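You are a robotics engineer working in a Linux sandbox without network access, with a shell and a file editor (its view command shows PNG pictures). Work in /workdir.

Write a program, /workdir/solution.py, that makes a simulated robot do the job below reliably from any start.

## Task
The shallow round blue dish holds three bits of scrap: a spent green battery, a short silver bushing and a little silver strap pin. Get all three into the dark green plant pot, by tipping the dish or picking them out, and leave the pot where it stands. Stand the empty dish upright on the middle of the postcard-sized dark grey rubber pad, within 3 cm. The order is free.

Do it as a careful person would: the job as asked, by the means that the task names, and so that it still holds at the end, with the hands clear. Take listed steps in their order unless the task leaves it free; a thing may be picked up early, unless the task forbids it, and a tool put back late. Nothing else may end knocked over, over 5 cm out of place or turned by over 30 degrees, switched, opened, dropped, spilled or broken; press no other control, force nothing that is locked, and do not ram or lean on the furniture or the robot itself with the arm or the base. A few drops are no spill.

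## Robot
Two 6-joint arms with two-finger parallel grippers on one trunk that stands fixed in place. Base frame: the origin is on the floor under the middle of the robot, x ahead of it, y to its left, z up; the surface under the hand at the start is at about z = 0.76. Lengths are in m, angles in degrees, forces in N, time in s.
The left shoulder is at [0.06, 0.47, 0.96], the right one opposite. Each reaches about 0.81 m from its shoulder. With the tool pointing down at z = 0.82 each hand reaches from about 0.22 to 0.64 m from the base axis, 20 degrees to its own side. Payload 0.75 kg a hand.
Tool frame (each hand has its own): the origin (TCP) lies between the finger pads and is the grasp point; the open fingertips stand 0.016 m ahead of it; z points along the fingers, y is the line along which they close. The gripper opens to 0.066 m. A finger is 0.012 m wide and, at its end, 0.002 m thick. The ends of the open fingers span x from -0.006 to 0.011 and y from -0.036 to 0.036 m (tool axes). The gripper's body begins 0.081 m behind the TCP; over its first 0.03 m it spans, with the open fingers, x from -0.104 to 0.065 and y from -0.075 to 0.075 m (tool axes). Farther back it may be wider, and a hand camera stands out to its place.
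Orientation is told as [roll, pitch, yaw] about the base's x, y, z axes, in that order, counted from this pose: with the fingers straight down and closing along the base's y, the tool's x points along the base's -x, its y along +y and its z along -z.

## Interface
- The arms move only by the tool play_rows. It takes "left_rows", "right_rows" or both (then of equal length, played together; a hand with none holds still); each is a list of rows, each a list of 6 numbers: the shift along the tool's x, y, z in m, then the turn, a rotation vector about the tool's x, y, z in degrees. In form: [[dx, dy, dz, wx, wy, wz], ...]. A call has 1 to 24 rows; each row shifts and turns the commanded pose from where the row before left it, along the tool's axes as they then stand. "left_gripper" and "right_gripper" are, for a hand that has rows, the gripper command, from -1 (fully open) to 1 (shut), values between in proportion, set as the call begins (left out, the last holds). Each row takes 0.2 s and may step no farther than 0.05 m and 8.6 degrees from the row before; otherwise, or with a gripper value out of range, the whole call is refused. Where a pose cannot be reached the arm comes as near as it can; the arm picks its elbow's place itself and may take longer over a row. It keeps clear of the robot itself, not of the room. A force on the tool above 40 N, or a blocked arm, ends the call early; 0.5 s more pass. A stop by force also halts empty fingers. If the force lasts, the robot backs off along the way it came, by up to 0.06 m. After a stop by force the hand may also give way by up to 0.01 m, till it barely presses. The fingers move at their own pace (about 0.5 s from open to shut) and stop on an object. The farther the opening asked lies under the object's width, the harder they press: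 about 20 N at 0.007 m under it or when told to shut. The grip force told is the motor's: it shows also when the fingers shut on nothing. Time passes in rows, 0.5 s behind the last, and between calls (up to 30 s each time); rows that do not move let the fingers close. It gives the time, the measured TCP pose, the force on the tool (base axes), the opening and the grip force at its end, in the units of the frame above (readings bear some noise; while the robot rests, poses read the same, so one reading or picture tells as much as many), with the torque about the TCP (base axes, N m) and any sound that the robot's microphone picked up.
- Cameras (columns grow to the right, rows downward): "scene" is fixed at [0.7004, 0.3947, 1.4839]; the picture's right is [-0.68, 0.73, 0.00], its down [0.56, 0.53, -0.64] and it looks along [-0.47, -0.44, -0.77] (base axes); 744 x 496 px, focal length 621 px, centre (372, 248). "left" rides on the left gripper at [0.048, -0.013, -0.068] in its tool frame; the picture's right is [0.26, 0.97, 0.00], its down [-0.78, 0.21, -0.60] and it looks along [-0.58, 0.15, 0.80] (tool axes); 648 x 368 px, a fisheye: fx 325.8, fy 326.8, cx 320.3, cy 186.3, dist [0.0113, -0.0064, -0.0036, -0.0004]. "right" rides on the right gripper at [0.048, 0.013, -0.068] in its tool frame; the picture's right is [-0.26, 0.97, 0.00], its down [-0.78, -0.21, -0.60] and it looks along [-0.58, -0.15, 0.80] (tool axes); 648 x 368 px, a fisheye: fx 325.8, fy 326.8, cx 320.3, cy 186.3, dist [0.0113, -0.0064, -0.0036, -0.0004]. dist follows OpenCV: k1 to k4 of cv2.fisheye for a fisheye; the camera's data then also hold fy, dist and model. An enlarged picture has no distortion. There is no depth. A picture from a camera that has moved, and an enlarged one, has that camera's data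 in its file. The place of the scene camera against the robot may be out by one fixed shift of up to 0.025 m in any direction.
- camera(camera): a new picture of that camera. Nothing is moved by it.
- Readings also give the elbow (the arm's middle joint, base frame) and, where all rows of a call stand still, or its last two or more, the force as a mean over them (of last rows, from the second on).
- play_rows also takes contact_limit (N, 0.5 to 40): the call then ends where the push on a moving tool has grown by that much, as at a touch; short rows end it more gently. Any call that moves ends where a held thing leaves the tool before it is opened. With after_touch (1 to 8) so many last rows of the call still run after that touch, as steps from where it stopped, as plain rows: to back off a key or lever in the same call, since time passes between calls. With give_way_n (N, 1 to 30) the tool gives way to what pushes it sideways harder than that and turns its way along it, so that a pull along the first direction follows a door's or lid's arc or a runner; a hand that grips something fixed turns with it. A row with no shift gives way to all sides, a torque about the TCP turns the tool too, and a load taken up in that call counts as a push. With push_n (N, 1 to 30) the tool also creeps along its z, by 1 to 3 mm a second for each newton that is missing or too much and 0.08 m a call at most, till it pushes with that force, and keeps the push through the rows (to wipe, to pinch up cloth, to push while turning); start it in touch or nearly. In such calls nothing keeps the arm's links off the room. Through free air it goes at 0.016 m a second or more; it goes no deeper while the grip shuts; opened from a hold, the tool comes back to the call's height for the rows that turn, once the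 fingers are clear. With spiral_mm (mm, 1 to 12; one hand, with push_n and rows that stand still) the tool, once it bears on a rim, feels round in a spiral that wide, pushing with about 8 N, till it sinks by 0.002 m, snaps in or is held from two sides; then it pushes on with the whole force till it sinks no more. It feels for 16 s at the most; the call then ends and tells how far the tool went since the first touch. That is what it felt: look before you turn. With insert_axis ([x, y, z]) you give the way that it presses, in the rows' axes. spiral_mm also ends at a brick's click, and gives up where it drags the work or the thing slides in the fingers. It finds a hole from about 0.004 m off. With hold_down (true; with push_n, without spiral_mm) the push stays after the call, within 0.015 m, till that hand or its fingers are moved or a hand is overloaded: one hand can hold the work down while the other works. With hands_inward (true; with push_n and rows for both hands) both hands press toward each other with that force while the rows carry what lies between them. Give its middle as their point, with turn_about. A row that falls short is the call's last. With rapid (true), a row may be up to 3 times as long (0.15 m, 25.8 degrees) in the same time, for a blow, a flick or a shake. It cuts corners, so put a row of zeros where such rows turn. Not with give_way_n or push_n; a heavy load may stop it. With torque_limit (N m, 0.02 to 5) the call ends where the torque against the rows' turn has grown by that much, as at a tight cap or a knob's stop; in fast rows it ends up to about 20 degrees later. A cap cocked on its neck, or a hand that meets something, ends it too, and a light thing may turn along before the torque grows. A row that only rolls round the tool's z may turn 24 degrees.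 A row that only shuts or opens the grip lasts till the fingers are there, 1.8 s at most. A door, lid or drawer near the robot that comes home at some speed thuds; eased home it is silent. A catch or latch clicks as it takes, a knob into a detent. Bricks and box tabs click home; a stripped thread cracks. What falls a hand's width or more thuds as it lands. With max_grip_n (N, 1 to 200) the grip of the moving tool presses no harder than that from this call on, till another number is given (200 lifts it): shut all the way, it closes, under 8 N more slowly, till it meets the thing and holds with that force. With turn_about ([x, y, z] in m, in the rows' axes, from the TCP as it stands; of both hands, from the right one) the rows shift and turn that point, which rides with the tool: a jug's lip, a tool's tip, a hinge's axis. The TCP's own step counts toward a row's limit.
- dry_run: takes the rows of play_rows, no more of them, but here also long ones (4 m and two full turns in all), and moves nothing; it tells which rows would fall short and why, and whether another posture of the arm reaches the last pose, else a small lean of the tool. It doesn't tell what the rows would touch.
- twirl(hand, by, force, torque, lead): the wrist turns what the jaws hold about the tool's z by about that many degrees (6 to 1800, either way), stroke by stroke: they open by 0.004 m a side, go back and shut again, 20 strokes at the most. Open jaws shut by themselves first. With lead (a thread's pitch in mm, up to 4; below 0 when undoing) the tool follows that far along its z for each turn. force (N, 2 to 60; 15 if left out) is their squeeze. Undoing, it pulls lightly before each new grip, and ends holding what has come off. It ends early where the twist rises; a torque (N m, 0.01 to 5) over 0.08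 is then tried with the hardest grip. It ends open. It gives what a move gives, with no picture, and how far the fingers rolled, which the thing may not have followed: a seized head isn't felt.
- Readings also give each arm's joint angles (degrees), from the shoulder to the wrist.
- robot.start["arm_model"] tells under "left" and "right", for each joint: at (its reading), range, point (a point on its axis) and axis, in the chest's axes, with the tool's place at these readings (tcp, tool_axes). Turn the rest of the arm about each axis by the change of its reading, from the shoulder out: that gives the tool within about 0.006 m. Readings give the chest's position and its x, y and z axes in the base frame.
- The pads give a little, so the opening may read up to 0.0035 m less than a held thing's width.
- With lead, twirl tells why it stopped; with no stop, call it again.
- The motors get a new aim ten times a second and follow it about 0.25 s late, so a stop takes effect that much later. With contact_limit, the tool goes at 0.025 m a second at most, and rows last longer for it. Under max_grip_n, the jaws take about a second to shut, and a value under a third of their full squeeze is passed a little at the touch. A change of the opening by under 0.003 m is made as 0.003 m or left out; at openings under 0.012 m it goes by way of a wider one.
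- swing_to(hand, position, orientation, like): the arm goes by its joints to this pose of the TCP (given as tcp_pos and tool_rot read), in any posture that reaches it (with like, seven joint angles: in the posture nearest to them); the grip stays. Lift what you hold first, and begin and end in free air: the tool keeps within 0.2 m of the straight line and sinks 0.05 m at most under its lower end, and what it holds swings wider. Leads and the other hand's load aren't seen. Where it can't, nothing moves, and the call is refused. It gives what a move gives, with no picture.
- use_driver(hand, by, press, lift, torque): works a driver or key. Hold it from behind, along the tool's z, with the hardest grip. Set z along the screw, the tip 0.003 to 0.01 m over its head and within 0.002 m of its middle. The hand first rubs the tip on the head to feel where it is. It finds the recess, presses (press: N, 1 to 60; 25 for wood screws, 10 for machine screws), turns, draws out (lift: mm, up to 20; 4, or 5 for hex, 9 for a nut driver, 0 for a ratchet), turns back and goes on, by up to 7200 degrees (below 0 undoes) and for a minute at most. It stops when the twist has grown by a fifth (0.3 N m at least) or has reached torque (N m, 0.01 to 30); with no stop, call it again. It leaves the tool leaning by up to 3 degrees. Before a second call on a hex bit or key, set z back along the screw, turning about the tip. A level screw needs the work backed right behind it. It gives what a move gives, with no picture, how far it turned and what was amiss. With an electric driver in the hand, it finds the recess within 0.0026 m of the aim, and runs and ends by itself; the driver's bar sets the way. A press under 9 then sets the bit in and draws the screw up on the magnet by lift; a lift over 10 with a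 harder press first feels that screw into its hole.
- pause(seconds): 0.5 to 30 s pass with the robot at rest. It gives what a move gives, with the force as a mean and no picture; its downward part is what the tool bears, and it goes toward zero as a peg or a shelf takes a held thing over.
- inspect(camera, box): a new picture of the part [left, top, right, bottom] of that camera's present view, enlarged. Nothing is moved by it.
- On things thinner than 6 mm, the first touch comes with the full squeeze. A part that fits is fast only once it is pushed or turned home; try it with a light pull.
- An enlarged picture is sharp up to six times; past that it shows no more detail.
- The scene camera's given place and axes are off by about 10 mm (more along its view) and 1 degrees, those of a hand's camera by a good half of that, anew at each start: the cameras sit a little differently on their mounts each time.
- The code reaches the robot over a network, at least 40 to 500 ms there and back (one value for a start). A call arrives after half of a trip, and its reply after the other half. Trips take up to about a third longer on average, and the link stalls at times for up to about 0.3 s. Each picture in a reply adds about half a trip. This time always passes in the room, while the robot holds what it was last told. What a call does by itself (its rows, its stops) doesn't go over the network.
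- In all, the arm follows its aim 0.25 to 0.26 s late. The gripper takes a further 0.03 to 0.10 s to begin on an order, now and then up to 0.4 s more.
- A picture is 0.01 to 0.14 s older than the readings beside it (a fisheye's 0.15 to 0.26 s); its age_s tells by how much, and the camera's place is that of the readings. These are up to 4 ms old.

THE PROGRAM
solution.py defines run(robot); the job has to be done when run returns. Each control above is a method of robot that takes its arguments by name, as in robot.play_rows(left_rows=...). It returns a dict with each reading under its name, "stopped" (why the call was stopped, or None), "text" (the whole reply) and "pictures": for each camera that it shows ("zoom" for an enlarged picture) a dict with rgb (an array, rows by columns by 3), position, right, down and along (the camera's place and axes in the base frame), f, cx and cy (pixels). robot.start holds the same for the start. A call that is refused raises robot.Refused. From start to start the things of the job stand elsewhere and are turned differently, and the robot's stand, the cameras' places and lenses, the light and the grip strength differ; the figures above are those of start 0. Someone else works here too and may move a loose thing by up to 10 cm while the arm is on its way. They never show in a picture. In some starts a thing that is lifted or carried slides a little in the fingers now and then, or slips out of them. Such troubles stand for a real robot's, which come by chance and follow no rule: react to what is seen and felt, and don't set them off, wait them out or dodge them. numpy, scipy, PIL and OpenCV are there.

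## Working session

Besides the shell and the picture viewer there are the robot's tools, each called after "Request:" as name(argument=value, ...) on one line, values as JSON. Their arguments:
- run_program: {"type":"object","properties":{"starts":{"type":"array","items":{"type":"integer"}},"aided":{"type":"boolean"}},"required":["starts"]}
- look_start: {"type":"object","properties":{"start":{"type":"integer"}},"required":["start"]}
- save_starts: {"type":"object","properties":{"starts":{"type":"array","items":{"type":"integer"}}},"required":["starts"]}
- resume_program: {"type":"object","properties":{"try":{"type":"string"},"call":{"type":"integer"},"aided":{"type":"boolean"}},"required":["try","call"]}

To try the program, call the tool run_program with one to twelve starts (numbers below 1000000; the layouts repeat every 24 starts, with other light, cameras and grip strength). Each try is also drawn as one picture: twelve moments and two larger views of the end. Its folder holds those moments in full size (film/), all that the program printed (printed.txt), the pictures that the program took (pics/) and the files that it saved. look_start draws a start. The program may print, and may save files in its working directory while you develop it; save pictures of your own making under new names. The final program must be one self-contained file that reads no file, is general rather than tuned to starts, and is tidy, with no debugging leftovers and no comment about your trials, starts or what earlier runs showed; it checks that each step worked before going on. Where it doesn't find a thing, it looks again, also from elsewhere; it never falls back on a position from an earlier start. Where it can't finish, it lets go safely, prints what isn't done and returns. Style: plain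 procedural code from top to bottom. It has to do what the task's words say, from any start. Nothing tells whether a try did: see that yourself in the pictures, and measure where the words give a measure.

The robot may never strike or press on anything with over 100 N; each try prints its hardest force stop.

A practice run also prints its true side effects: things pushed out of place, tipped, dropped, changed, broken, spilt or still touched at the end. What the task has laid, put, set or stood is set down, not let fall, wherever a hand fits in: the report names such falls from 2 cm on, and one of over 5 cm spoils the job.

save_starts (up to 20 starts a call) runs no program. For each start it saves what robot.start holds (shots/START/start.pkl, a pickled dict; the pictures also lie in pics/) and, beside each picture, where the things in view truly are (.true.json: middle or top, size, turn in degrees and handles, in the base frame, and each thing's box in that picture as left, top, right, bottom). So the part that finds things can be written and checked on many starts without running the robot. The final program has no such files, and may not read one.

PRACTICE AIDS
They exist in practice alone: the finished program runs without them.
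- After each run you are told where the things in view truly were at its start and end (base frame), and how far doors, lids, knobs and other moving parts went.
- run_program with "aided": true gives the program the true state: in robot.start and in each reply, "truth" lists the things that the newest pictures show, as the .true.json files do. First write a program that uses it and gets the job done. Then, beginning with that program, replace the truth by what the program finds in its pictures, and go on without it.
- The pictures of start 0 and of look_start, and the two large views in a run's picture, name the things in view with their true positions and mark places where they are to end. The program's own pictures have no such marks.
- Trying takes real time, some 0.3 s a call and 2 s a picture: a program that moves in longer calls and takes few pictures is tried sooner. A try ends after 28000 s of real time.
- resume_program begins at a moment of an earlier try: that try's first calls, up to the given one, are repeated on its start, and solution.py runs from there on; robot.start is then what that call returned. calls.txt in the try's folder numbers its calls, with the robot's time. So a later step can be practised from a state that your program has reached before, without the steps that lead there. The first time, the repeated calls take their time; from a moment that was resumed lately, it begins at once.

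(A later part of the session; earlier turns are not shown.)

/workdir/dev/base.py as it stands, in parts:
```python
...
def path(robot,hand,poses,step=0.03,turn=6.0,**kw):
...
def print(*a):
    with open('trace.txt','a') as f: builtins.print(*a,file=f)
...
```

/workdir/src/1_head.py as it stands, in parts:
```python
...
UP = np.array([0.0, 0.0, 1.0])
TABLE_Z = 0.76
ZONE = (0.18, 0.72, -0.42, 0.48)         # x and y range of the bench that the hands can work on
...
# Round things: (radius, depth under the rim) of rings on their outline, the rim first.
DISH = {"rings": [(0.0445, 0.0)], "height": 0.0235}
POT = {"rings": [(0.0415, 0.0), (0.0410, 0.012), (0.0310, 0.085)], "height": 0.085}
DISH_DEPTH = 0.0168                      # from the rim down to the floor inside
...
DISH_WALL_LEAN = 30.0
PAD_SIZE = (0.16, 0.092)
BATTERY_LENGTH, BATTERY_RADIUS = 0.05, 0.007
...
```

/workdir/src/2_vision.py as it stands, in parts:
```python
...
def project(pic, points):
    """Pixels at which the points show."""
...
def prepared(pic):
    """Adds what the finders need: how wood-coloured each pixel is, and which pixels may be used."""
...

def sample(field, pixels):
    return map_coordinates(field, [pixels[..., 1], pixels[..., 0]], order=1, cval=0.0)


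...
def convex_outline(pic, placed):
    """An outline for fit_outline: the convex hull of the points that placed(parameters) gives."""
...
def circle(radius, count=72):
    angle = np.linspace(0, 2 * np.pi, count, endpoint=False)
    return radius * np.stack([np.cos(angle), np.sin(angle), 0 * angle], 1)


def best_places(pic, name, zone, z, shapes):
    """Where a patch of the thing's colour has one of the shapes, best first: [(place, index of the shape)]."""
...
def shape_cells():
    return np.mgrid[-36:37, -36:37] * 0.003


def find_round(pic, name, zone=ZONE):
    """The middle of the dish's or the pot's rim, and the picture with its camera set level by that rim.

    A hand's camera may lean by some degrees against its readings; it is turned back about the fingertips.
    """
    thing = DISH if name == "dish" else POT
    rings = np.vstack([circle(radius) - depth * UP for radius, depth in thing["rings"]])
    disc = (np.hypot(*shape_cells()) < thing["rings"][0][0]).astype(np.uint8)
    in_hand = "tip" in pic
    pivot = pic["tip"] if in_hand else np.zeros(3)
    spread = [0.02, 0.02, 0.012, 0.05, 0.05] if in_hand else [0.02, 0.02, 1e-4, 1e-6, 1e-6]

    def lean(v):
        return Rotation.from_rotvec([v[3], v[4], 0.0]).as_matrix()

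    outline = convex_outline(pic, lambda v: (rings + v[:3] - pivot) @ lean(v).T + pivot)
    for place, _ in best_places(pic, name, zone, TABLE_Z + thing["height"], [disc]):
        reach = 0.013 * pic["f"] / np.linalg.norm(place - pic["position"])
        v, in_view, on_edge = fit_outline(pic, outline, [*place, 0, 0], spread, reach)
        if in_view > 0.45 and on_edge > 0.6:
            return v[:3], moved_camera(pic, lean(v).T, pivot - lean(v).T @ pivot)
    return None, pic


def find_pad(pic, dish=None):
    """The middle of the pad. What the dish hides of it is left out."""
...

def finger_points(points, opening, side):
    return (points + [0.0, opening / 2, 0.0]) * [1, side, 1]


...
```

```bash
cd /workdir; cat dev/base.py; cat dev/t_scene.py; cat dev/t_dbg.py; cat dev/mont.py dev/lm.py dev/pm.py
```

```text
import numpy as np, pickle, cv2
from scipy.spatial.transform import Rotation as Rot
HOME = np.diag([-1.0, 1.0, -1.0])
def pose(r, hand):
    return np.array(r[hand+'_tcp_pos'],float), Rot.from_euler('xyz', r[hand+'_tool_rot'], degrees=True).as_matrix() @ HOME
def rows_to(p0,R0,p1,R1,step=0.04,turn=8.0):
    rv=Rot.from_matrix(R0.T@R1).as_rotvec()
    n=int(max(1,np.ceil(np.linalg.norm(p1-p0)/step),np.ceil(np.degrees(np.linalg.norm(rv))/turn)))
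    rows=[];R=R0
    for k in range(n):
        rows.append([*map(float,R.T@(p1-p0)/n),*map(float,np.degrees(rv/n))])
        R=R@Rot.from_rotvec(rv/n).as_matrix()
    return rows
def orient(yaw,pitch=0,roll=0):
    return Rot.from_euler('z',yaw,degrees=True).as_matrix()@Rot.from_euler('y',-pitch,degrees=True).as_matrix()@HOME@Rot.from_euler('z',roll,degrees=True).as_matrix()
LOG=[]
S={}
def keep(r,tag):
    LOG.append((tag,r)); pickle.dump(LOG,open('log.pkl','wb')); return r
def go(robot,hand,p,R,step=0.04,turn=8.0,**kw):
    p=np.array(p,float)
    rows=rows_to(*S[hand],p,R,step,turn)
    for i in range(0,len(rows),24):
        r=robot.play_rows(**{hand+'_rows':rows[i:i+24]},**kw)
    S[hand]=(p,R)
    q,Q=pose(r,hand)
    print(hand,'t',r['time'],'cmd',p.round(3),'err mm',((q-p)*1000).round(1),'deg',Rot.from_matrix(Q@R.T).as_rotvec(degrees=True).round(1),'F',r[hand+'_force'],'w',r[hand+'_grip_width'],r[hand+'_gripper_force'],r['stopped'],list(r.get('pictures',{})),r[hand+'_joint angles'])
    return r
def thing(r,n):
    return [t for t in r['truth'] if t['name']==n][0]
def rz(a): 
    a=np.radians(a);c,s=np.cos(a),np.sin(a);return np.array([[c,-s,0],[s,c,0],[0,0,1.]])
def ry(a):
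    a=np.radians(a);c,s=np.cos(a),np.sin(a);return np.array([[c,0,s],[0,1.,0],[-s,0,c]])
SH={'left':np.array([0.06,0.47,0.96]),'right':np.array([0.06,-0.47,0.96])}
L1,L2,L3=0.306,0.3,0.2
def wrap(a): return (a+180)%360-180
def ik(hand,p,R,near=None):
    s=-1 if hand=='left' else 1
    w=p-L3*R[:,2]-SH[hand]; d=np.linalg.norm(w)
    if d>L1+L2-1e-4: return None,d
    az=np.degrees(np.arctan2(w[1],w[0])); el=np.degrees(np.arctan2(w[2],np.hypot(w[0],w[1])))
    a=np.degrees(np.arccos(np.clip((L1*L1+d*d-L2*L2)/(2*L1*d),-1,1))); b=np.degrees(np.arccos(np.clip((L2*L2+d*d-L1*L1)/(2*L2*d),-1,1)))
    q2=90-(el+a)-11.3; fe=el-b; q4=90-q2-fe
    F=rz(az)@ry(90-fe); M=F.T@R
    q6=np.degrees(np.arccos(np.clip(M[2,2],-1,1))); q5=np.degrees(np.arctan2(M[1,2],M[0,2])); q7=np.degrees(np.arctan2(M[2,1],-M[2,0]))
    A=np.array([s*az,q2,0,q4,s*q5,q6,s*q7]); B=np.array([s*az,q2,0,q4,wrap(s*q5+180),-q6,wrap(s*q7+180)])
    if near is None: return A,d
    A,B=near+wrap(A-near),near+wrap(B-near)
    return (A if np.abs(A-near).sum()<=np.abs(B-near).sum() else B),d
def grip_in_dish(flip,lean=30,depth=0.012):
    a=np.radians(lean)
    z=np.array([-np.sin(a),0,-np.cos(a)]); y=flip*np.array([np.cos(a),0,-np.sin(a)])
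    return np.array([0.0435,0,0])+z*(depth-0.016),np.column_stack([np.cross(y,z),y,z])
def path(robot,hand,poses,step=0.03,turn=6.0,**kw):
    rows=[];cur=S[hand]
    for q in poses:
        rows+=rows_to(*cur,*q,step,turn);cur=q
    for i in range(0,len(rows),24):
        r=robot.play_rows(**{hand+'_rows':rows[i:i+24]},**kw)
        if r['stopped']: print('STOP',r['stopped']);break
    S[hand]=cur
    q,Q=pose(r,hand);p,R=cur
    print(hand,'t',r['time'],'cmd',p.round(3),'err mm',((q-p)*1000).round(1),'deg',Rot.from_matrix(Q@R.T).as_rotvec(degrees=True).round(1),'F',r[hand+'_force'],'w',r[hand+'_grip_width'],r[hand+'_gripper_force'],r['stopped'],r[hand+'_joint angles'],[l for l in r['text'].split('\n') if not l.startswith(('left','right','chest','time'))])
    return r
import builtins
def print(*a):
    with open('trace.txt','a') as f: builtins.print(*a,file=f)
def fk(hand,q):
    s=-1 if hand=='left' else 1
    A=rz(s*q[0]);F=A@ry(q[1]+q[3]);R=F@rz(s*q[4])@ry(q[5])@rz(s*q[6])
    return SH[hand]+L1*(A@ry(q[1]+11.31))[:,2]+L2*F[:,2]+L3*R[:,2],R
import sys,pickle,json,time;sys.path.insert(0,'dev')
from base import rz as about_z,pose
from mont import mont
exec(open('src/1_head.py').read()+open('src/2_vision.py').read())
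np.set_printoptions(suppress=True,precision=1,linewidth=200)
_fo=fit_outline;Q=[]
def fit_outline(*a):
    r=_fo(*a);Q.append(r);return r
import glob
E=[];X=[];bad=0
for f in sorted(glob.glob('shots/*'),key=lambda s:int(s[6:])):
    r=pickle.load(open(f+'/start.pkl','rb'));T={t['name']:t for t in json.load(open(f+'/pics/000_scene.true.json'))['things']}
    pic=prepared(r['pictures']['scene']);t0=time.time()
    Q.clear();d=find_round(pic,'dish')[0];qd=[round(q[2],2) for q in Q];Q.clear();p=find_round(pic,'pot')[0];qp=[round(q[2],2) for q in Q];Q.clear();a=find_pad(pic,d);qa=[round(q[2],2) for q in Q]
    e=[(x[:2]-T[n]['centre'][:2])*1000 if x is not None else np.array([np.nan]*2) for x,n in((d,'pick dish'),(p,'plant pot'),(a,'parts pad'))]
    ms=[]
    for h in HANDS:
        P,R=pose(r,h);c=moved_camera(prepared(r['pictures'][h]),R.T,-R.T@P);Q.clear();m=fit_mount(c,r[h+'_grip_width']);ms.append(round(Q[0][2],2))
        if m is not None:X.append([h=='left',*Q[0][0]])
    E.append(np.r_[e[0],e[1]-e[0],e[2]-e[0]])
    if min(qd+qp+qa+[1])<0.75 or not np.isfinite(E[-1]).all() or np.abs(E[-1][2:]).max()>10 or '-v' in sys.argv: print(f,E[-1],*map(lambda q:list(map(float,q)),(qd,qp,qa,ms)),round(time.time()-t0,1))
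print('std',np.nanstd(E,0),'max',np.nanmax(np.abs(E),0));X=np.array(X)
for k in(1,0):print('mount',(X[:,0]==k).sum(),X[X[:,0]==k,1:].mean(0)*1000,X[X[:,0]==k,1:].std(0)*1000,np.abs(X[X[:,0]==k,1:]).max(0)*1000)
import sys,pickle,json,time;sys.path.insert(0,'dev')
from base import rz as about_z,pose
from mont import mont
exec(open('src/1_head.py').read()+open('src/2_vision.py').read())
np.set_printoptions(suppress=True,precision=4,linewidth=200)
_fo=fit_outline;ims=[]
def fit_outline(pic,outline,g,s,reach):
    r=_fo(pic,outline,g,s,reach)
    f0,_=outline(np.array(g,float));f,n=outline(r[0]);px=f(r[0]);e,ok=edges_along(pic,px,n,3);c=px.mean(0).round().astype(int)
    im=cv2.resize(cv2.getRectSubPix(pic['rgb'][...,::-1].copy(),(121,121),tuple(c.astype(float))),None,fx=3,fy=3,interpolation=cv2.INTER_CUBIC)
    for P,col in((f0(np.array(g,float))[::3],(255,255,255)),(px,(0,255,0)),(e[ok],(0,0,255))):
        for u in P: cv2.circle(im,tuple(((u-c+60.5)*3-0.5).round().astype(int)),1,col,-1)
    if first: ims.append(im);first.clear()
    return r
for s in (1,13,23,19):
    r=pickle.load(open(f'shots/{s}/start.pkl','rb'));pic=prepared(r['pictures']['scene'])
    for n in('dish','pot'): first=[1];find_round(pic,n)
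cv2.imwrite('dev/a.png',mont(ims,4,1))
import pickle,sys,numpy as np,cv2
def mont(ims,cols,scale=1):
    ims=[cv2.resize(i,None,fx=scale,fy=scale,interpolation=cv2.INTER_AREA) for i in ims]
    h=max(i.shape[0] for i in ims);w=max(i.shape[1] for i in ims)
    rows=(len(ims)+cols-1)//cols
    out=np.zeros((rows*h,cols*w,3),np.uint8)
    for k,i in enumerate(ims):
        out[k//cols*h:k//cols*h+i.shape[0],k%cols*w:k%cols*w+i.shape[1]]=i
    return out
if __name__=='__main__':
    for n,rng in enumerate([range(0,12),range(12,24),range(24,36)]):
        ims=[]
        for s in rng:
            d=pickle.load(open(f'shots/{s}/start.pkl','rb'))
            im=d['pictures']['scene']['rgb'][...,::-1].copy()
            cv2.putText(im,str(s),(10,40),0,1.4,(0,255,255),3)
            ims.append(im)
        cv2.imwrite(f'dev/m{n}.png',mont(ims,3,0.8))
import sys,pickle,cv2
sys.path.insert(0,'/workdir/dev')
from mont import mont
# lm.py cols scale tags(comma) runs...
cols,sc,tags=int(sys.argv[1]),float(sys.argv[2]),sys.argv[3].split(',')
ims=[]
for d in sys.argv[4:]:
    for k,(tag,r) in enumerate(pickle.load(open(d+'/log.pkl','rb'))):
        if tag in tags or tags==['all']:
            for c,p in r['pictures'].items():
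                im=p['rgb'][...,::-1].copy()
                if im.shape[0]>368: im=cv2.resize(im,None,fx=368/im.shape[0],fy=368/im.shape[0],interpolation=cv2.INTER_AREA)
                cv2.putText(im,'%s %d %s'%(d.split('start')[-1],k,tag),(5,22),0,0.7,(0,255,255),2);ims.append(im)
cv2.imwrite('/workdir/dev/a.png',mont(ims,cols,sc))
import sys,glob,cv2
sys.path.insert(0,'/workdir/dev')
from mont import mont
# usage: pm.py out cols scale files...
out,cols,sc=sys.argv[1],int(sys.argv[2]),float(sys.argv[3])
ims=[]
for f in sys.argv[4:]:
    im=cv2.imread(f)
    if im.shape[0]>500: im=cv2.resize(im,None,fx=496/im.shape[0],fy=496/im.shape[0],interpolation=cv2.INTER_AREA)
    cv2.putText(im,f.split('/')[-1][:-4],(5,22),0,0.7,(0,255,255),2)
    ims.append(im)
cv2.imwrite(out,mont(ims,cols,sc))
```

```bash
cd /workdir; python dev/t_dbg.py; cat shots/1/pics/000_scene.true.json | head -c 3000; python dev/lm.py 4 0.75 above,near,overpot runs/005_start2 runs/005_start3 runs/006_start10; cp dev/a.png dev/b.png; python dev/t_dbg.py
```

```text
{"time_s": 0.0, "things": [{"name": "aa battery", "centre": [0.512, 0.18, 0.774], "size": [0.05, 0.014, 0.015], "yaw": -90.0, "tilt": 0, "foot_top_z": [0.767, 0.781], "box": [367, 412, 411, 450]}, {"name": "plant pot", "centre": [0.498, -0.026, 0.803], "size": [0.084, 0.082, 0.085], "yaw": -157.0, "tilt": 0, "foot_top_z": [0.76, 0.845], "box": [224, 265, 298, 358]}, {"name": "tuner bushing", "centre": [0.484, 0.164, 0.775], "size": [0.013, 0.013, 0.017], "yaw": -90.0, "tilt": 0, "foot_top_z": [0.767, 0.784], "box": [388, 398, 400, 415]}, {"name": "strap pin", "centre": [0.484, 0.196, 0.772], "size": [0.012, 0.012, 0.011], "yaw": -90.0, "tilt": 0, "foot_top_z": [0.767, 0.778], "box": [412, 416, 424, 431]}, {"name": "pick dish", "centre": [0.5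, 0.18, 0.772], "size": [0.09, 0.088, 0.024], "yaw": -90.0, "tilt": 0, "foot_top_z": [0.76, 0.784], "box": [353, 385, 440, 459]}, {"name": "parts pad", "centre": [0.299, 0.034, 0.761], "size": [0.16, 0.092, 0.002], "yaw": 120.0, "tilt": 0, "foot_top_z": [0.76, 0.762], "box": [344, 254, 467, 311]}, {"name": "sanding block", "centre": [0.62, -0.03, 0.773], "size": [0.071, 0.041, 0.026], "yaw": -20.0, "tilt": 0, "foot_top_z": [0.76, 0.786], "box": [145, 360, 220, 422]}]}
```

View /workdir/dev/a.png

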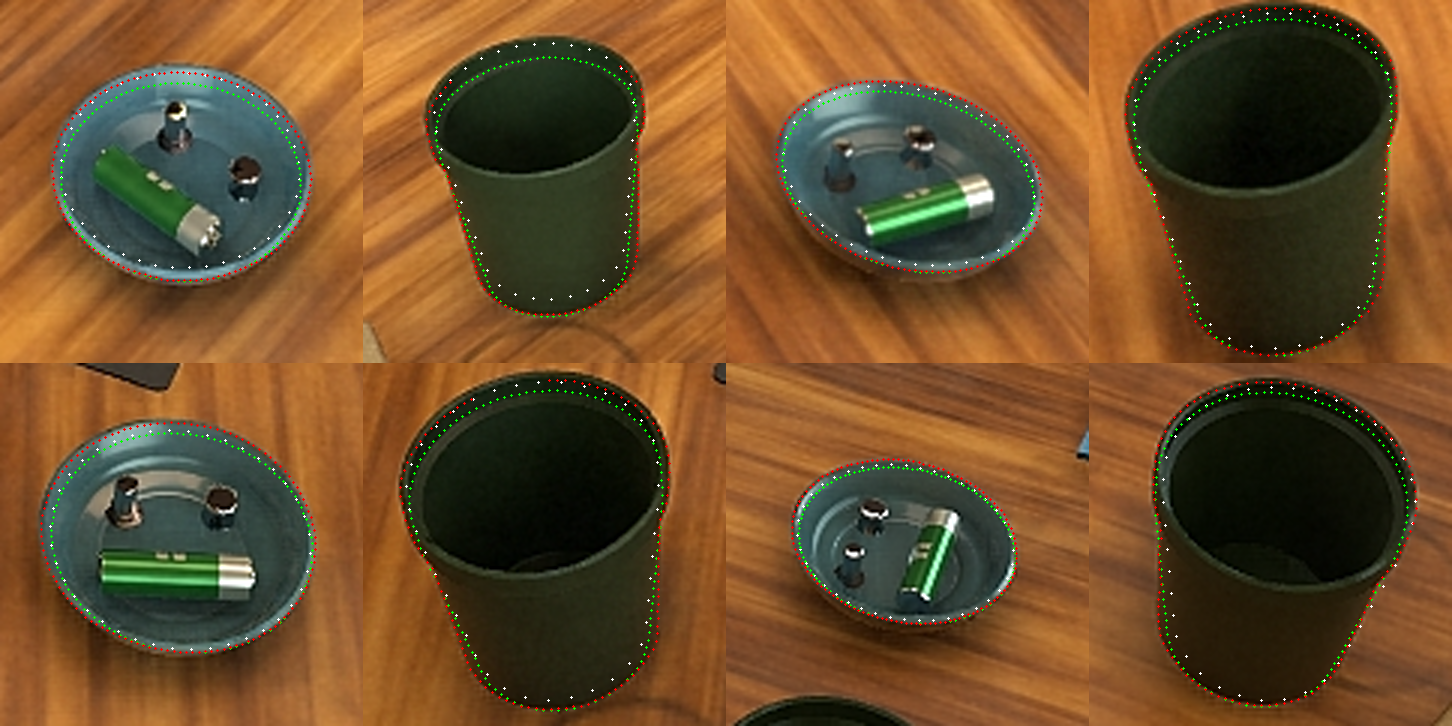

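View /workdir/dev/b.png

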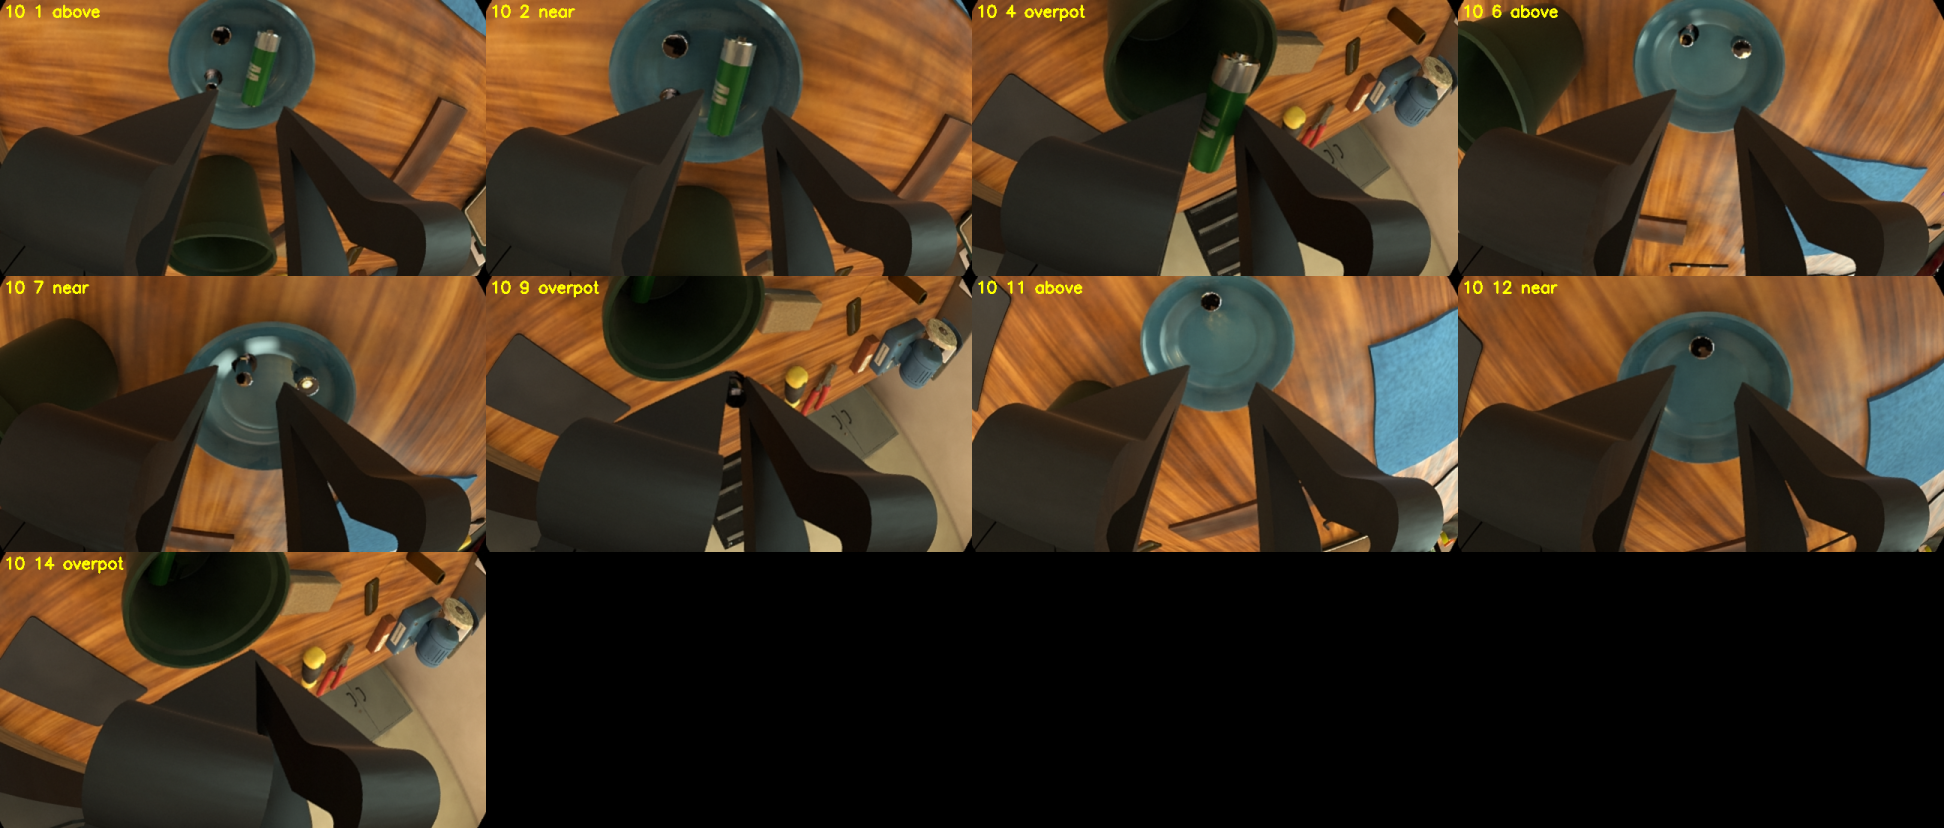

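```bash
cd /workdir; cat > dev/t_size.py <<'E'
import sys,pickle,json,time,glob;sys.path.insert(0,'dev')
from base import rz as about_z,pose
exec(open('src/1_head.py').read()+open('src/2_vision.py').read())
np.set_printoptions(suppress=True,precision=4,linewidth=200)
_fo=fit_outline;Q=[]
def fit_outline(*a):
    r=_fo(*a);Q.append(r);return r
out=[]
for f in sorted(glob.glob('shots/*'),key=lambda s:int(s[6:])):
    r=pickle.load(open(f+'/start.pkl','rb'));T={t['name']:t for t in json.load(open(f+'/pics/000_scene.true.json'))['things']}
    pic=prepared(r['pictures']['scene'])
    Q.clear();a=find_pad(pic);ps=Q[-1][0][3]
    disc=(np.hypot(*shape_cells())<0.045).astype(np.uint8)
    pl=best_places(pic,'dish',ZONE,0.7835,[disc])[0][0];reach=0.013*pic['f']/np.linalg.norm(pl-pic['position'])
    o=convex_outline(pic,lambda v:circle(v[2])+[v[0],v[1],0.7835])
    d=_fo(pic,o,[*pl[:2],0.047],[0.02,0.02,0.005],reach)
    pl=best_places(pic,'pot',ZONE,0.845,[disc])[0][0];reach=0.013*pic['f']/np.linalg.norm(pl-pic['position'])
    o=convex_outline(pic,lambda v:np.vstack([circle(v[2]),circle(v[2]-0.0005)-0.012*UP,circle(v[3])-v[4]*UP])+[v[0],v[1],0.845])
    p=_fo(pic,o,[*pl[:2],0.044,0.032,0.088],[0.02,0.02,0.005,0.005,0.01],reach)
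    out.append([ps,d[0][2],d[2],*p[0][2:],p[2]])
out=np.array(out);print(out[:14]);print(np.median(out,0),out.std(0));print(np.corrcoef(out[:,[0,1,3,4,5]].T))
E
python dev/t_size.py
```

```text
[[1.0219 0.046  1.     0.0426 0.0329 0.0875 1.    ]
 [1.0759 0.0487 1.     0.0451 0.0354 0.0918 1.    ]
 [0.998  0.0449 1.     0.0421 0.0332 0.089  0.9333]
 [1.0248 0.0461 1.     0.0427 0.033  0.0876 1.    ]
 [1.0419 0.0467 1.     0.0432 0.0338 0.0881 1.    ]
 [1.0107 0.0454 1.     0.0414 0.0322 0.0868 1.    ]
 [1.0387 0.0465 1.     0.0428 0.0328 0.0879 1.    ]
 [1.0209 0.046  1.     0.0424 0.0331 0.0868 1.    ]
 [0.9976 0.0449 1.     0.0418 0.033  0.0857 0.9333]
 [1.0441 0.0471 1.     0.0432 0.0335 0.088  1.    ]
 [1.0299 0.0463 0.9333 0.0428 0.033  0.0869 0.9167]
 [0.988  0.0443 1.     0.0413 0.0324 0.086  0.9917]
 [1.0455 0.0471 1.     0.0436 0.0335 0.0883 1.    ]
 [1.047  0.0474 1.     0.0437 0.0341 0.0892 0.9833]]
[1.0248 0.0461 1.     0.0426 0.0332 0.0879 1.    ] [0.0219 0.001  0.0314 0.001  0.0007 0.0017 0.0456]
[[1.     0.978  0.9356 0.8433 0.7538]
 [0.978  1.     0.9456 0.8619 0.7794]
 [0.9356 0.9456 1.     0.8942 0.8542]
 [0.8433 0.8619 0.8942 1.     0.7174]
 [0.7538 0.7794 0.8542 0.7174 1.    ]]
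```

```bash
cd /workdir; cat > dev/c2.py <<'E'
import sys,pickle,json;sys.path.insert(0,'dev')
import numpy as np
from base import pose,Rot
np.set_printoptions(suppress=True,precision=3,linewidth=200)
for s in range(24):
    r=pickle.load(open(f'shots/{s}/start.pkl','rb'));T={t['name']:t for t in json.load(open(f'shots/{s}/pics/000_scene.true.json'))['things']}
    d,p,a=[np.array(T[n]['centre'][:2]) for n in('pick dish','plant pot','parts pad')]
    L=np.array([.06,.47]);R=np.array([.06,-.47]);n=np.linalg.norm
    print(s,d,p,a,'L',np.array([n(x-L) for x in(d,p,a)]).round(2),'R',np.array([n(x-R) for x in(d,p,a)]).round(2),'dp',round(n(d-p),3),'pa',round(n(a-p),3),np.round(r['pictures']['scene']['position'],2))
log=pickle.load(open('runs/006_start10/log.pkl','rb'))
print([(t,list(r.get('pictures',{})),'left_tcp_pos' in r) for t,r in log][:6]); p=log[1][1]['pictures']['left'];print({k:v for k,v in p.items() if k!='rgb'})
print(r['pictures']['left'].keys(), r['left_tcp_pos'],r['left_tool_rot'])
E
python dev/c2.py
```

```text
0 [0.5  0.18] [ 0.47  -0.097] [0.288 0.084] L [0.53 0.7  0.45] R [0.78 0.55 0.6 ] dp 0.279 pa 0.257 [0.7  0.39 1.48]
1 [0.5  0.18] [ 0.498 -0.026] [0.299 0.034] L [0.53 0.66 0.5 ] R [0.78 0.62 0.56] dp 0.206 pa 0.208 [0.82 0.44 1.34]
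2 [0.45 0.08] [ 0.446 -0.064] [0.29  0.067] L [0.55 0.66 0.46] R [0.67 0.56 0.58] dp 0.144 pa 0.204 [ 0.67 -0.24  1.48]
3 [0.5  0.18] [ 0.405 -0.093] [0.316 0.192] L [0.53 0.66 0.38] R [0.78 0.51 0.71] dp 0.289 pa 0.299 [0.88 0.04 1.43]
4 [0.45 0.03] [ 0.365 -0.119] [0.304 0.033] L [0.59 0.66 0.5 ] R [0.63 0.47 0.56] dp 0.172 pa 0.164 [0.79 0.31 1.31]
5 [0.45 0.13] [ 0.42  -0.138] [0.281 0.002] L [0.52 0.71 0.52] R [0.72 0.49 0.52] dp 0.27 pa 0.197 [0.71 0.39 1.44]
6 [0.5  0.18] [ 0.446 -0.101] [0.323 0.17 ] L [0.53 0.69 0.4 ] R [0.78 0.53 0.69] dp 0.286 pa 0.298 [0.77 0.22 1.5 ]
7 [0.5  0.18] [0.491 0.014] [ 0.369 -0.033] L [0.53 0.63 0.59] R [0.78 0.65 0.54] dp 0.166 pa 0.131 [0.66 0.41 1.55]
8 [0.45 0.03] [ 0.44  -0.135] [ 0.305 -0.11 ] L [0.59 0.71 0.63] R [0.63 0.51 0.44] dp 0.165 pa 0.137 [ 0.75 -0.27  1.42]
9 [0.45 0.13] [ 0.463 -0.124] [0.301 0.055] L [0.52 0.72 0.48] R [0.72 0.53 0.58] dp 0.254 pa 0.241 [0.9  0.18 1.35]
10 [0.45 0.03] [ 0.458 -0.089] [ 0.312 -0.17 ] L [0.59 0.69 0.69] R [0.63 0.55 0.39] dp 0.119 pa 0.167 [ 0.72 -0.39  1.43]
11 [0.45 0.08] [ 0.388 -0.112] [0.332 0.104] L [0.55 0.67 0.46] R [0.67 0.49 0.64] dp 0.202 pa 0.223 [ 0.69 -0.38  1.35]
12 [0.5  0.18] [ 0.508 -0.071] [0.344 0.201] L [0.53 0.7  0.39] R [0.78 0.6  0.73] dp 0.251 pa 0.318 [0.74 0.32 1.54]
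13 [0.45 0.13] [ 0.404 -0.155] [0.286 0.016] L [0.52 0.71 0.51] R [0.72 0.47 0.54] dp 0.289 pa 0.208 [ 0.85 -0.2   1.33]
14 [0.45 0.13] [ 0.447 -0.084] [ 0.32  -0.019] L [0.52 0.68 0.55] R [0.72 0.55 0.52] dp 0.214 pa 0.143 [ 0.59 -0.26  1.56]
15 [0.45 0.13] [ 0.401 -0.05 ] [0.311 0.192] L [0.52 0.62 0.37] R [0.72 0.54 0.71] dp 0.187 pa 0.258 [ 0.7  -0.14  1.48]
16 [0.45 0.13] [ 0.437 -0.068] [0.309 0.012] L [0.52 0.66 0.52] R [0.72 0.55 0.54] dp 0.198 pa 0.151 [0.77 0.29 1.39]
17 [0.45 0.03] [ 0.45 -0.08] [ 0.292 -0.139] L [0.59 0.67 0.65] R [0.63 0.55 0.4 ] dp 0.11 pa 0.169 [ 0.78 -0.33  1.37]
18 [0.5  0.18] [ 0.456 -0.062] [0.317 0.023] L [0.53 0.66 0.52] R [0.78 0.57 0.56] dp 0.246 pa 0.163 [0.75 0.41 1.42]
19 [0.45 0.03] [ 0.466 -0.152] [ 0.311 -0.13 ] L [0.59 0.74 0.65] R [0.63 0.52 0.42] dp 0.183 pa 0.157 [ 0.51 -0.56  1.4 ]
20 [0.5  0.18] [ 0.486 -0.049] [0.297 0.001] L [0.53 0.67 0.53] R [0.78 0.6  0.53] dp 0.229 pa 0.196 [0.68 0.55 1.35]
21 [0.45 0.03] [ 0.4   -0.089] [0.286 0.057] L [0.59 0.65 0.47] R [0.63 0.51 0.57] dp 0.129 pa 0.185 [ 0.81 -0.13  1.4 ]
22 [0.5  0.18] [ 0.496 -0.108] [ 0.323 -0.008] L [0.53 0.72 0.55] R [0.78 0.57 0.53] dp 0.288 pa 0.2 [ 0.75 -0.31  1.44]
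23 [0.45 0.03] [ 0.436 -0.156] [ 0.306 -0.027] L [0.59 0.73 0.55] R [0.63 0.49 0.51] dp 0.187 pa 0.183 [ 0.85 -0.03  1.37]
[('scene', ['scene'], False), ('above', ['left'], False), ('near', ['left'], False), ('held', ['scene'], False), ('overpot', ['left'], False), ('after', ['scene'], False)]
{'position': array([0.435, 0.08 , 0.921]), 'right': array([0.967, 0.255, 0.013]), 'down': array([ 0.192, -0.76 ,  0.621]), 'along': array([ 0.168, -0.598, -0.783]), 'f': 325.8, 'cx': 320.3, 'cy': 186.3, 'fy': 326.8, 'dist': array([ 0.011, -0.006, -0.004, -0.   ]), 'model': 'fisheye', 'age_s': 0.239}
dict_keys(['position', 'right', 'down', 'along', 'f', 'cx', 'cy', 'fy', 'dist', 'model', 'age_s', 'rgb']) [0.2753, 0.092, 1.1005] [0.6, 0.3, 0.0]
```

```bash
cd /workdir; grep -h "left the tool" runs/*/trace.txt runs/*/printed.txt runs/*/calls.txt 2>/dev/null | cut -c1-700 | head -4
python - <<'E'
import re
s=open('src/2_vision.py').read()
a=s.index('def find_round'); b=s.index('def finger_points')
new='''def on_level(pic, place, z):
    """A place seen by the scene camera, rid of that camera's error along its view."""
    return place - pic["along"] * (place[2] - z) / pic["along"][2]


def find_round(pic, name, zone=ZONE):
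    """The middle of the dish's or the pot's rim, or None, and how the picture leans against the level.

    A hand may lean by some degrees against its readings, so its picture is set level about the fingertips.
    """
    thing = DISH if name == "dish" else POT
    rings = np.vstack([circle(radius) - depth * UP for radius, depth in thing["rings"]])
    disc = (np.hypot(*shape_cells()) < thing["rings"][0][0]).astype(np.uint8)
    in_hand = "tip" in pic
    pivot = pic["tip"] if in_hand else np.zeros(3)
    spread = [0.02, 0.02, 0.015, 0.05, 0.05] if in_hand else [0.03, 0.03, 0.03, 1e-6, 1e-6]
    z = TABLE_Z + thing["height"]

    def lean(v):
        return Rotation.from_rotvec([v[3], v[4], 0.0]).as_matrix()

    outline = convex_outline(pic, lambda v: (rings + v[:3] - pivot) @ lean(v).T + pivot)
    for place, _ in best_places(pic, name, zone, z, [disc]):
        reach = 0.013 * pic["f"] / np.linalg.norm(place - pic["position"])
        v, in_view, on_edge = fit_outline(pic, outline, [*place, 0, 0], spread, reach)
        if in_view > 0.35 and on_edge > 0.6:
            return v[:3] if in_hand else on_level(pic, v[:3], z), lean(v)
    return None, np.eye(3)


def find_pad(pic, dish=None):
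    """The middle of the pad in a scene picture, or None. What the dish hides of it is left out."""
    if dish is not None:
        pic = masked(pic, [np.vstack([dish + circle(0.049), dish + circle(0.036) - DISH["height"] * UP])], 2)
    x, y = shape_cells()
    turns = np.radians(np.arange(0, 180, 10))
    shapes = [((np.abs(x * np.cos(a) + y * np.sin(a)) < PAD_SIZE[0] / 2)
               & (np.abs(y * np.cos(a) - x * np.sin(a)) < PAD_SIZE[1] / 2)).astype(np.uint8) for a in turns]
    corners = np.array([[a * PAD_SIZE[0] / 2, b * PAD_SIZE[1] / 2, 0.0] for a in (-1, 1) for b in (-1, 1)])
    z = TABLE_Z + PAD_SIZE[2]
    outline = convex_outline(pic, lambda v: corners @ about_z(np.degrees(v[3])).T + v[:3])
    for place, which in best_places(pic, "pad", ZONE, z, shapes):
        reach = 0.012 * pic["f"] / np.linalg.norm(place - pic["position"])
        v, in_view, on_edge = fit_outline(pic, outline, [*place, turns[which]], [0.03, 0.03, 0.03, 0.2], reach)
        if in_view > 0.4 and on_edge > 0.55:
            return on_level(pic, v[:3], z)
    return None


'''
s=s[:a]+new+s[b:]
s=s.replace('''def sample(field, pixels):''','''def masked(pic, bodies, margin):
    """The picture without the pixels that the convex bodies (arrays of points) cover, and a margin round them."""
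    usable = pic["usable"].copy()
    for points in bodies:
        hull = cv2.convexHull(np.round(project(pic, points)).astype(np.int32))
        cv2.fillConvexPoly(usable, hull, 0)
        cv2.polylines(usable, [hull], True, 0, 2 * margin)
    return {**pic, "usable": usable}


def sample(field, pixels):''')
open('src/2_vision.py','w').write(s)
h=open('src/1_head.py').read()
h=h.replace('[(0.0445, 0.0)]','[(0.045, 0.0)]').replace('[(0.0415, 0.0), (0.0410, 0.012), (0.0310, 0.085)]','[(0.0417, 0.0), (0.0412, 0.012), (0.0323, 0.085)]').replace('PAD_SIZE = (0.16, 0.092)','PAD_SIZE = (0.16, 0.092, 0.002)')
open('src/1_head.py','w').write(h)
E
python dev/t_scene.py
```

```text
STOP stopped in row 4 (left hand): the held thing left the tool; the commanded pose is now the measured one
left t 12.8 cmd [0.433 0.072 0.927] err mm [ -2.4   1.8 -19.7] deg [ 1.3  1.6 -0.1] F [3.4, -2.4, 1.3] w 0.0 25.8 stopped in row 4 (left hand): the held thing left the tool; the commanded pose is now the measured one [42.2, 25.5, 0.0, 88.3, 19.3, 42.6, 52.3] ['stopped in row 4 (left hand): the held thing left the tool; the commanded pose is now the measured one']
std [17.4 17.2  3.   2.3  2.5  2.2] max [49.  42.6  7.9  8.1  4.7  5.5]
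mount 33 [ 0.9 -0.6 -0.5 -0.8  1.   1.4] [4.7 3.5 5.6 2.7 2.7 3.9] [11.3  9.  13.1  6.4  4.9  8. ]
mount 36 [-0.1 -1.3  1.9  1.4  0.1 -0.8] [4.7 3.6 5.  3.3 2.1 5. ] [11.5 10.4 16.  10.7  4.2 13.1]
```

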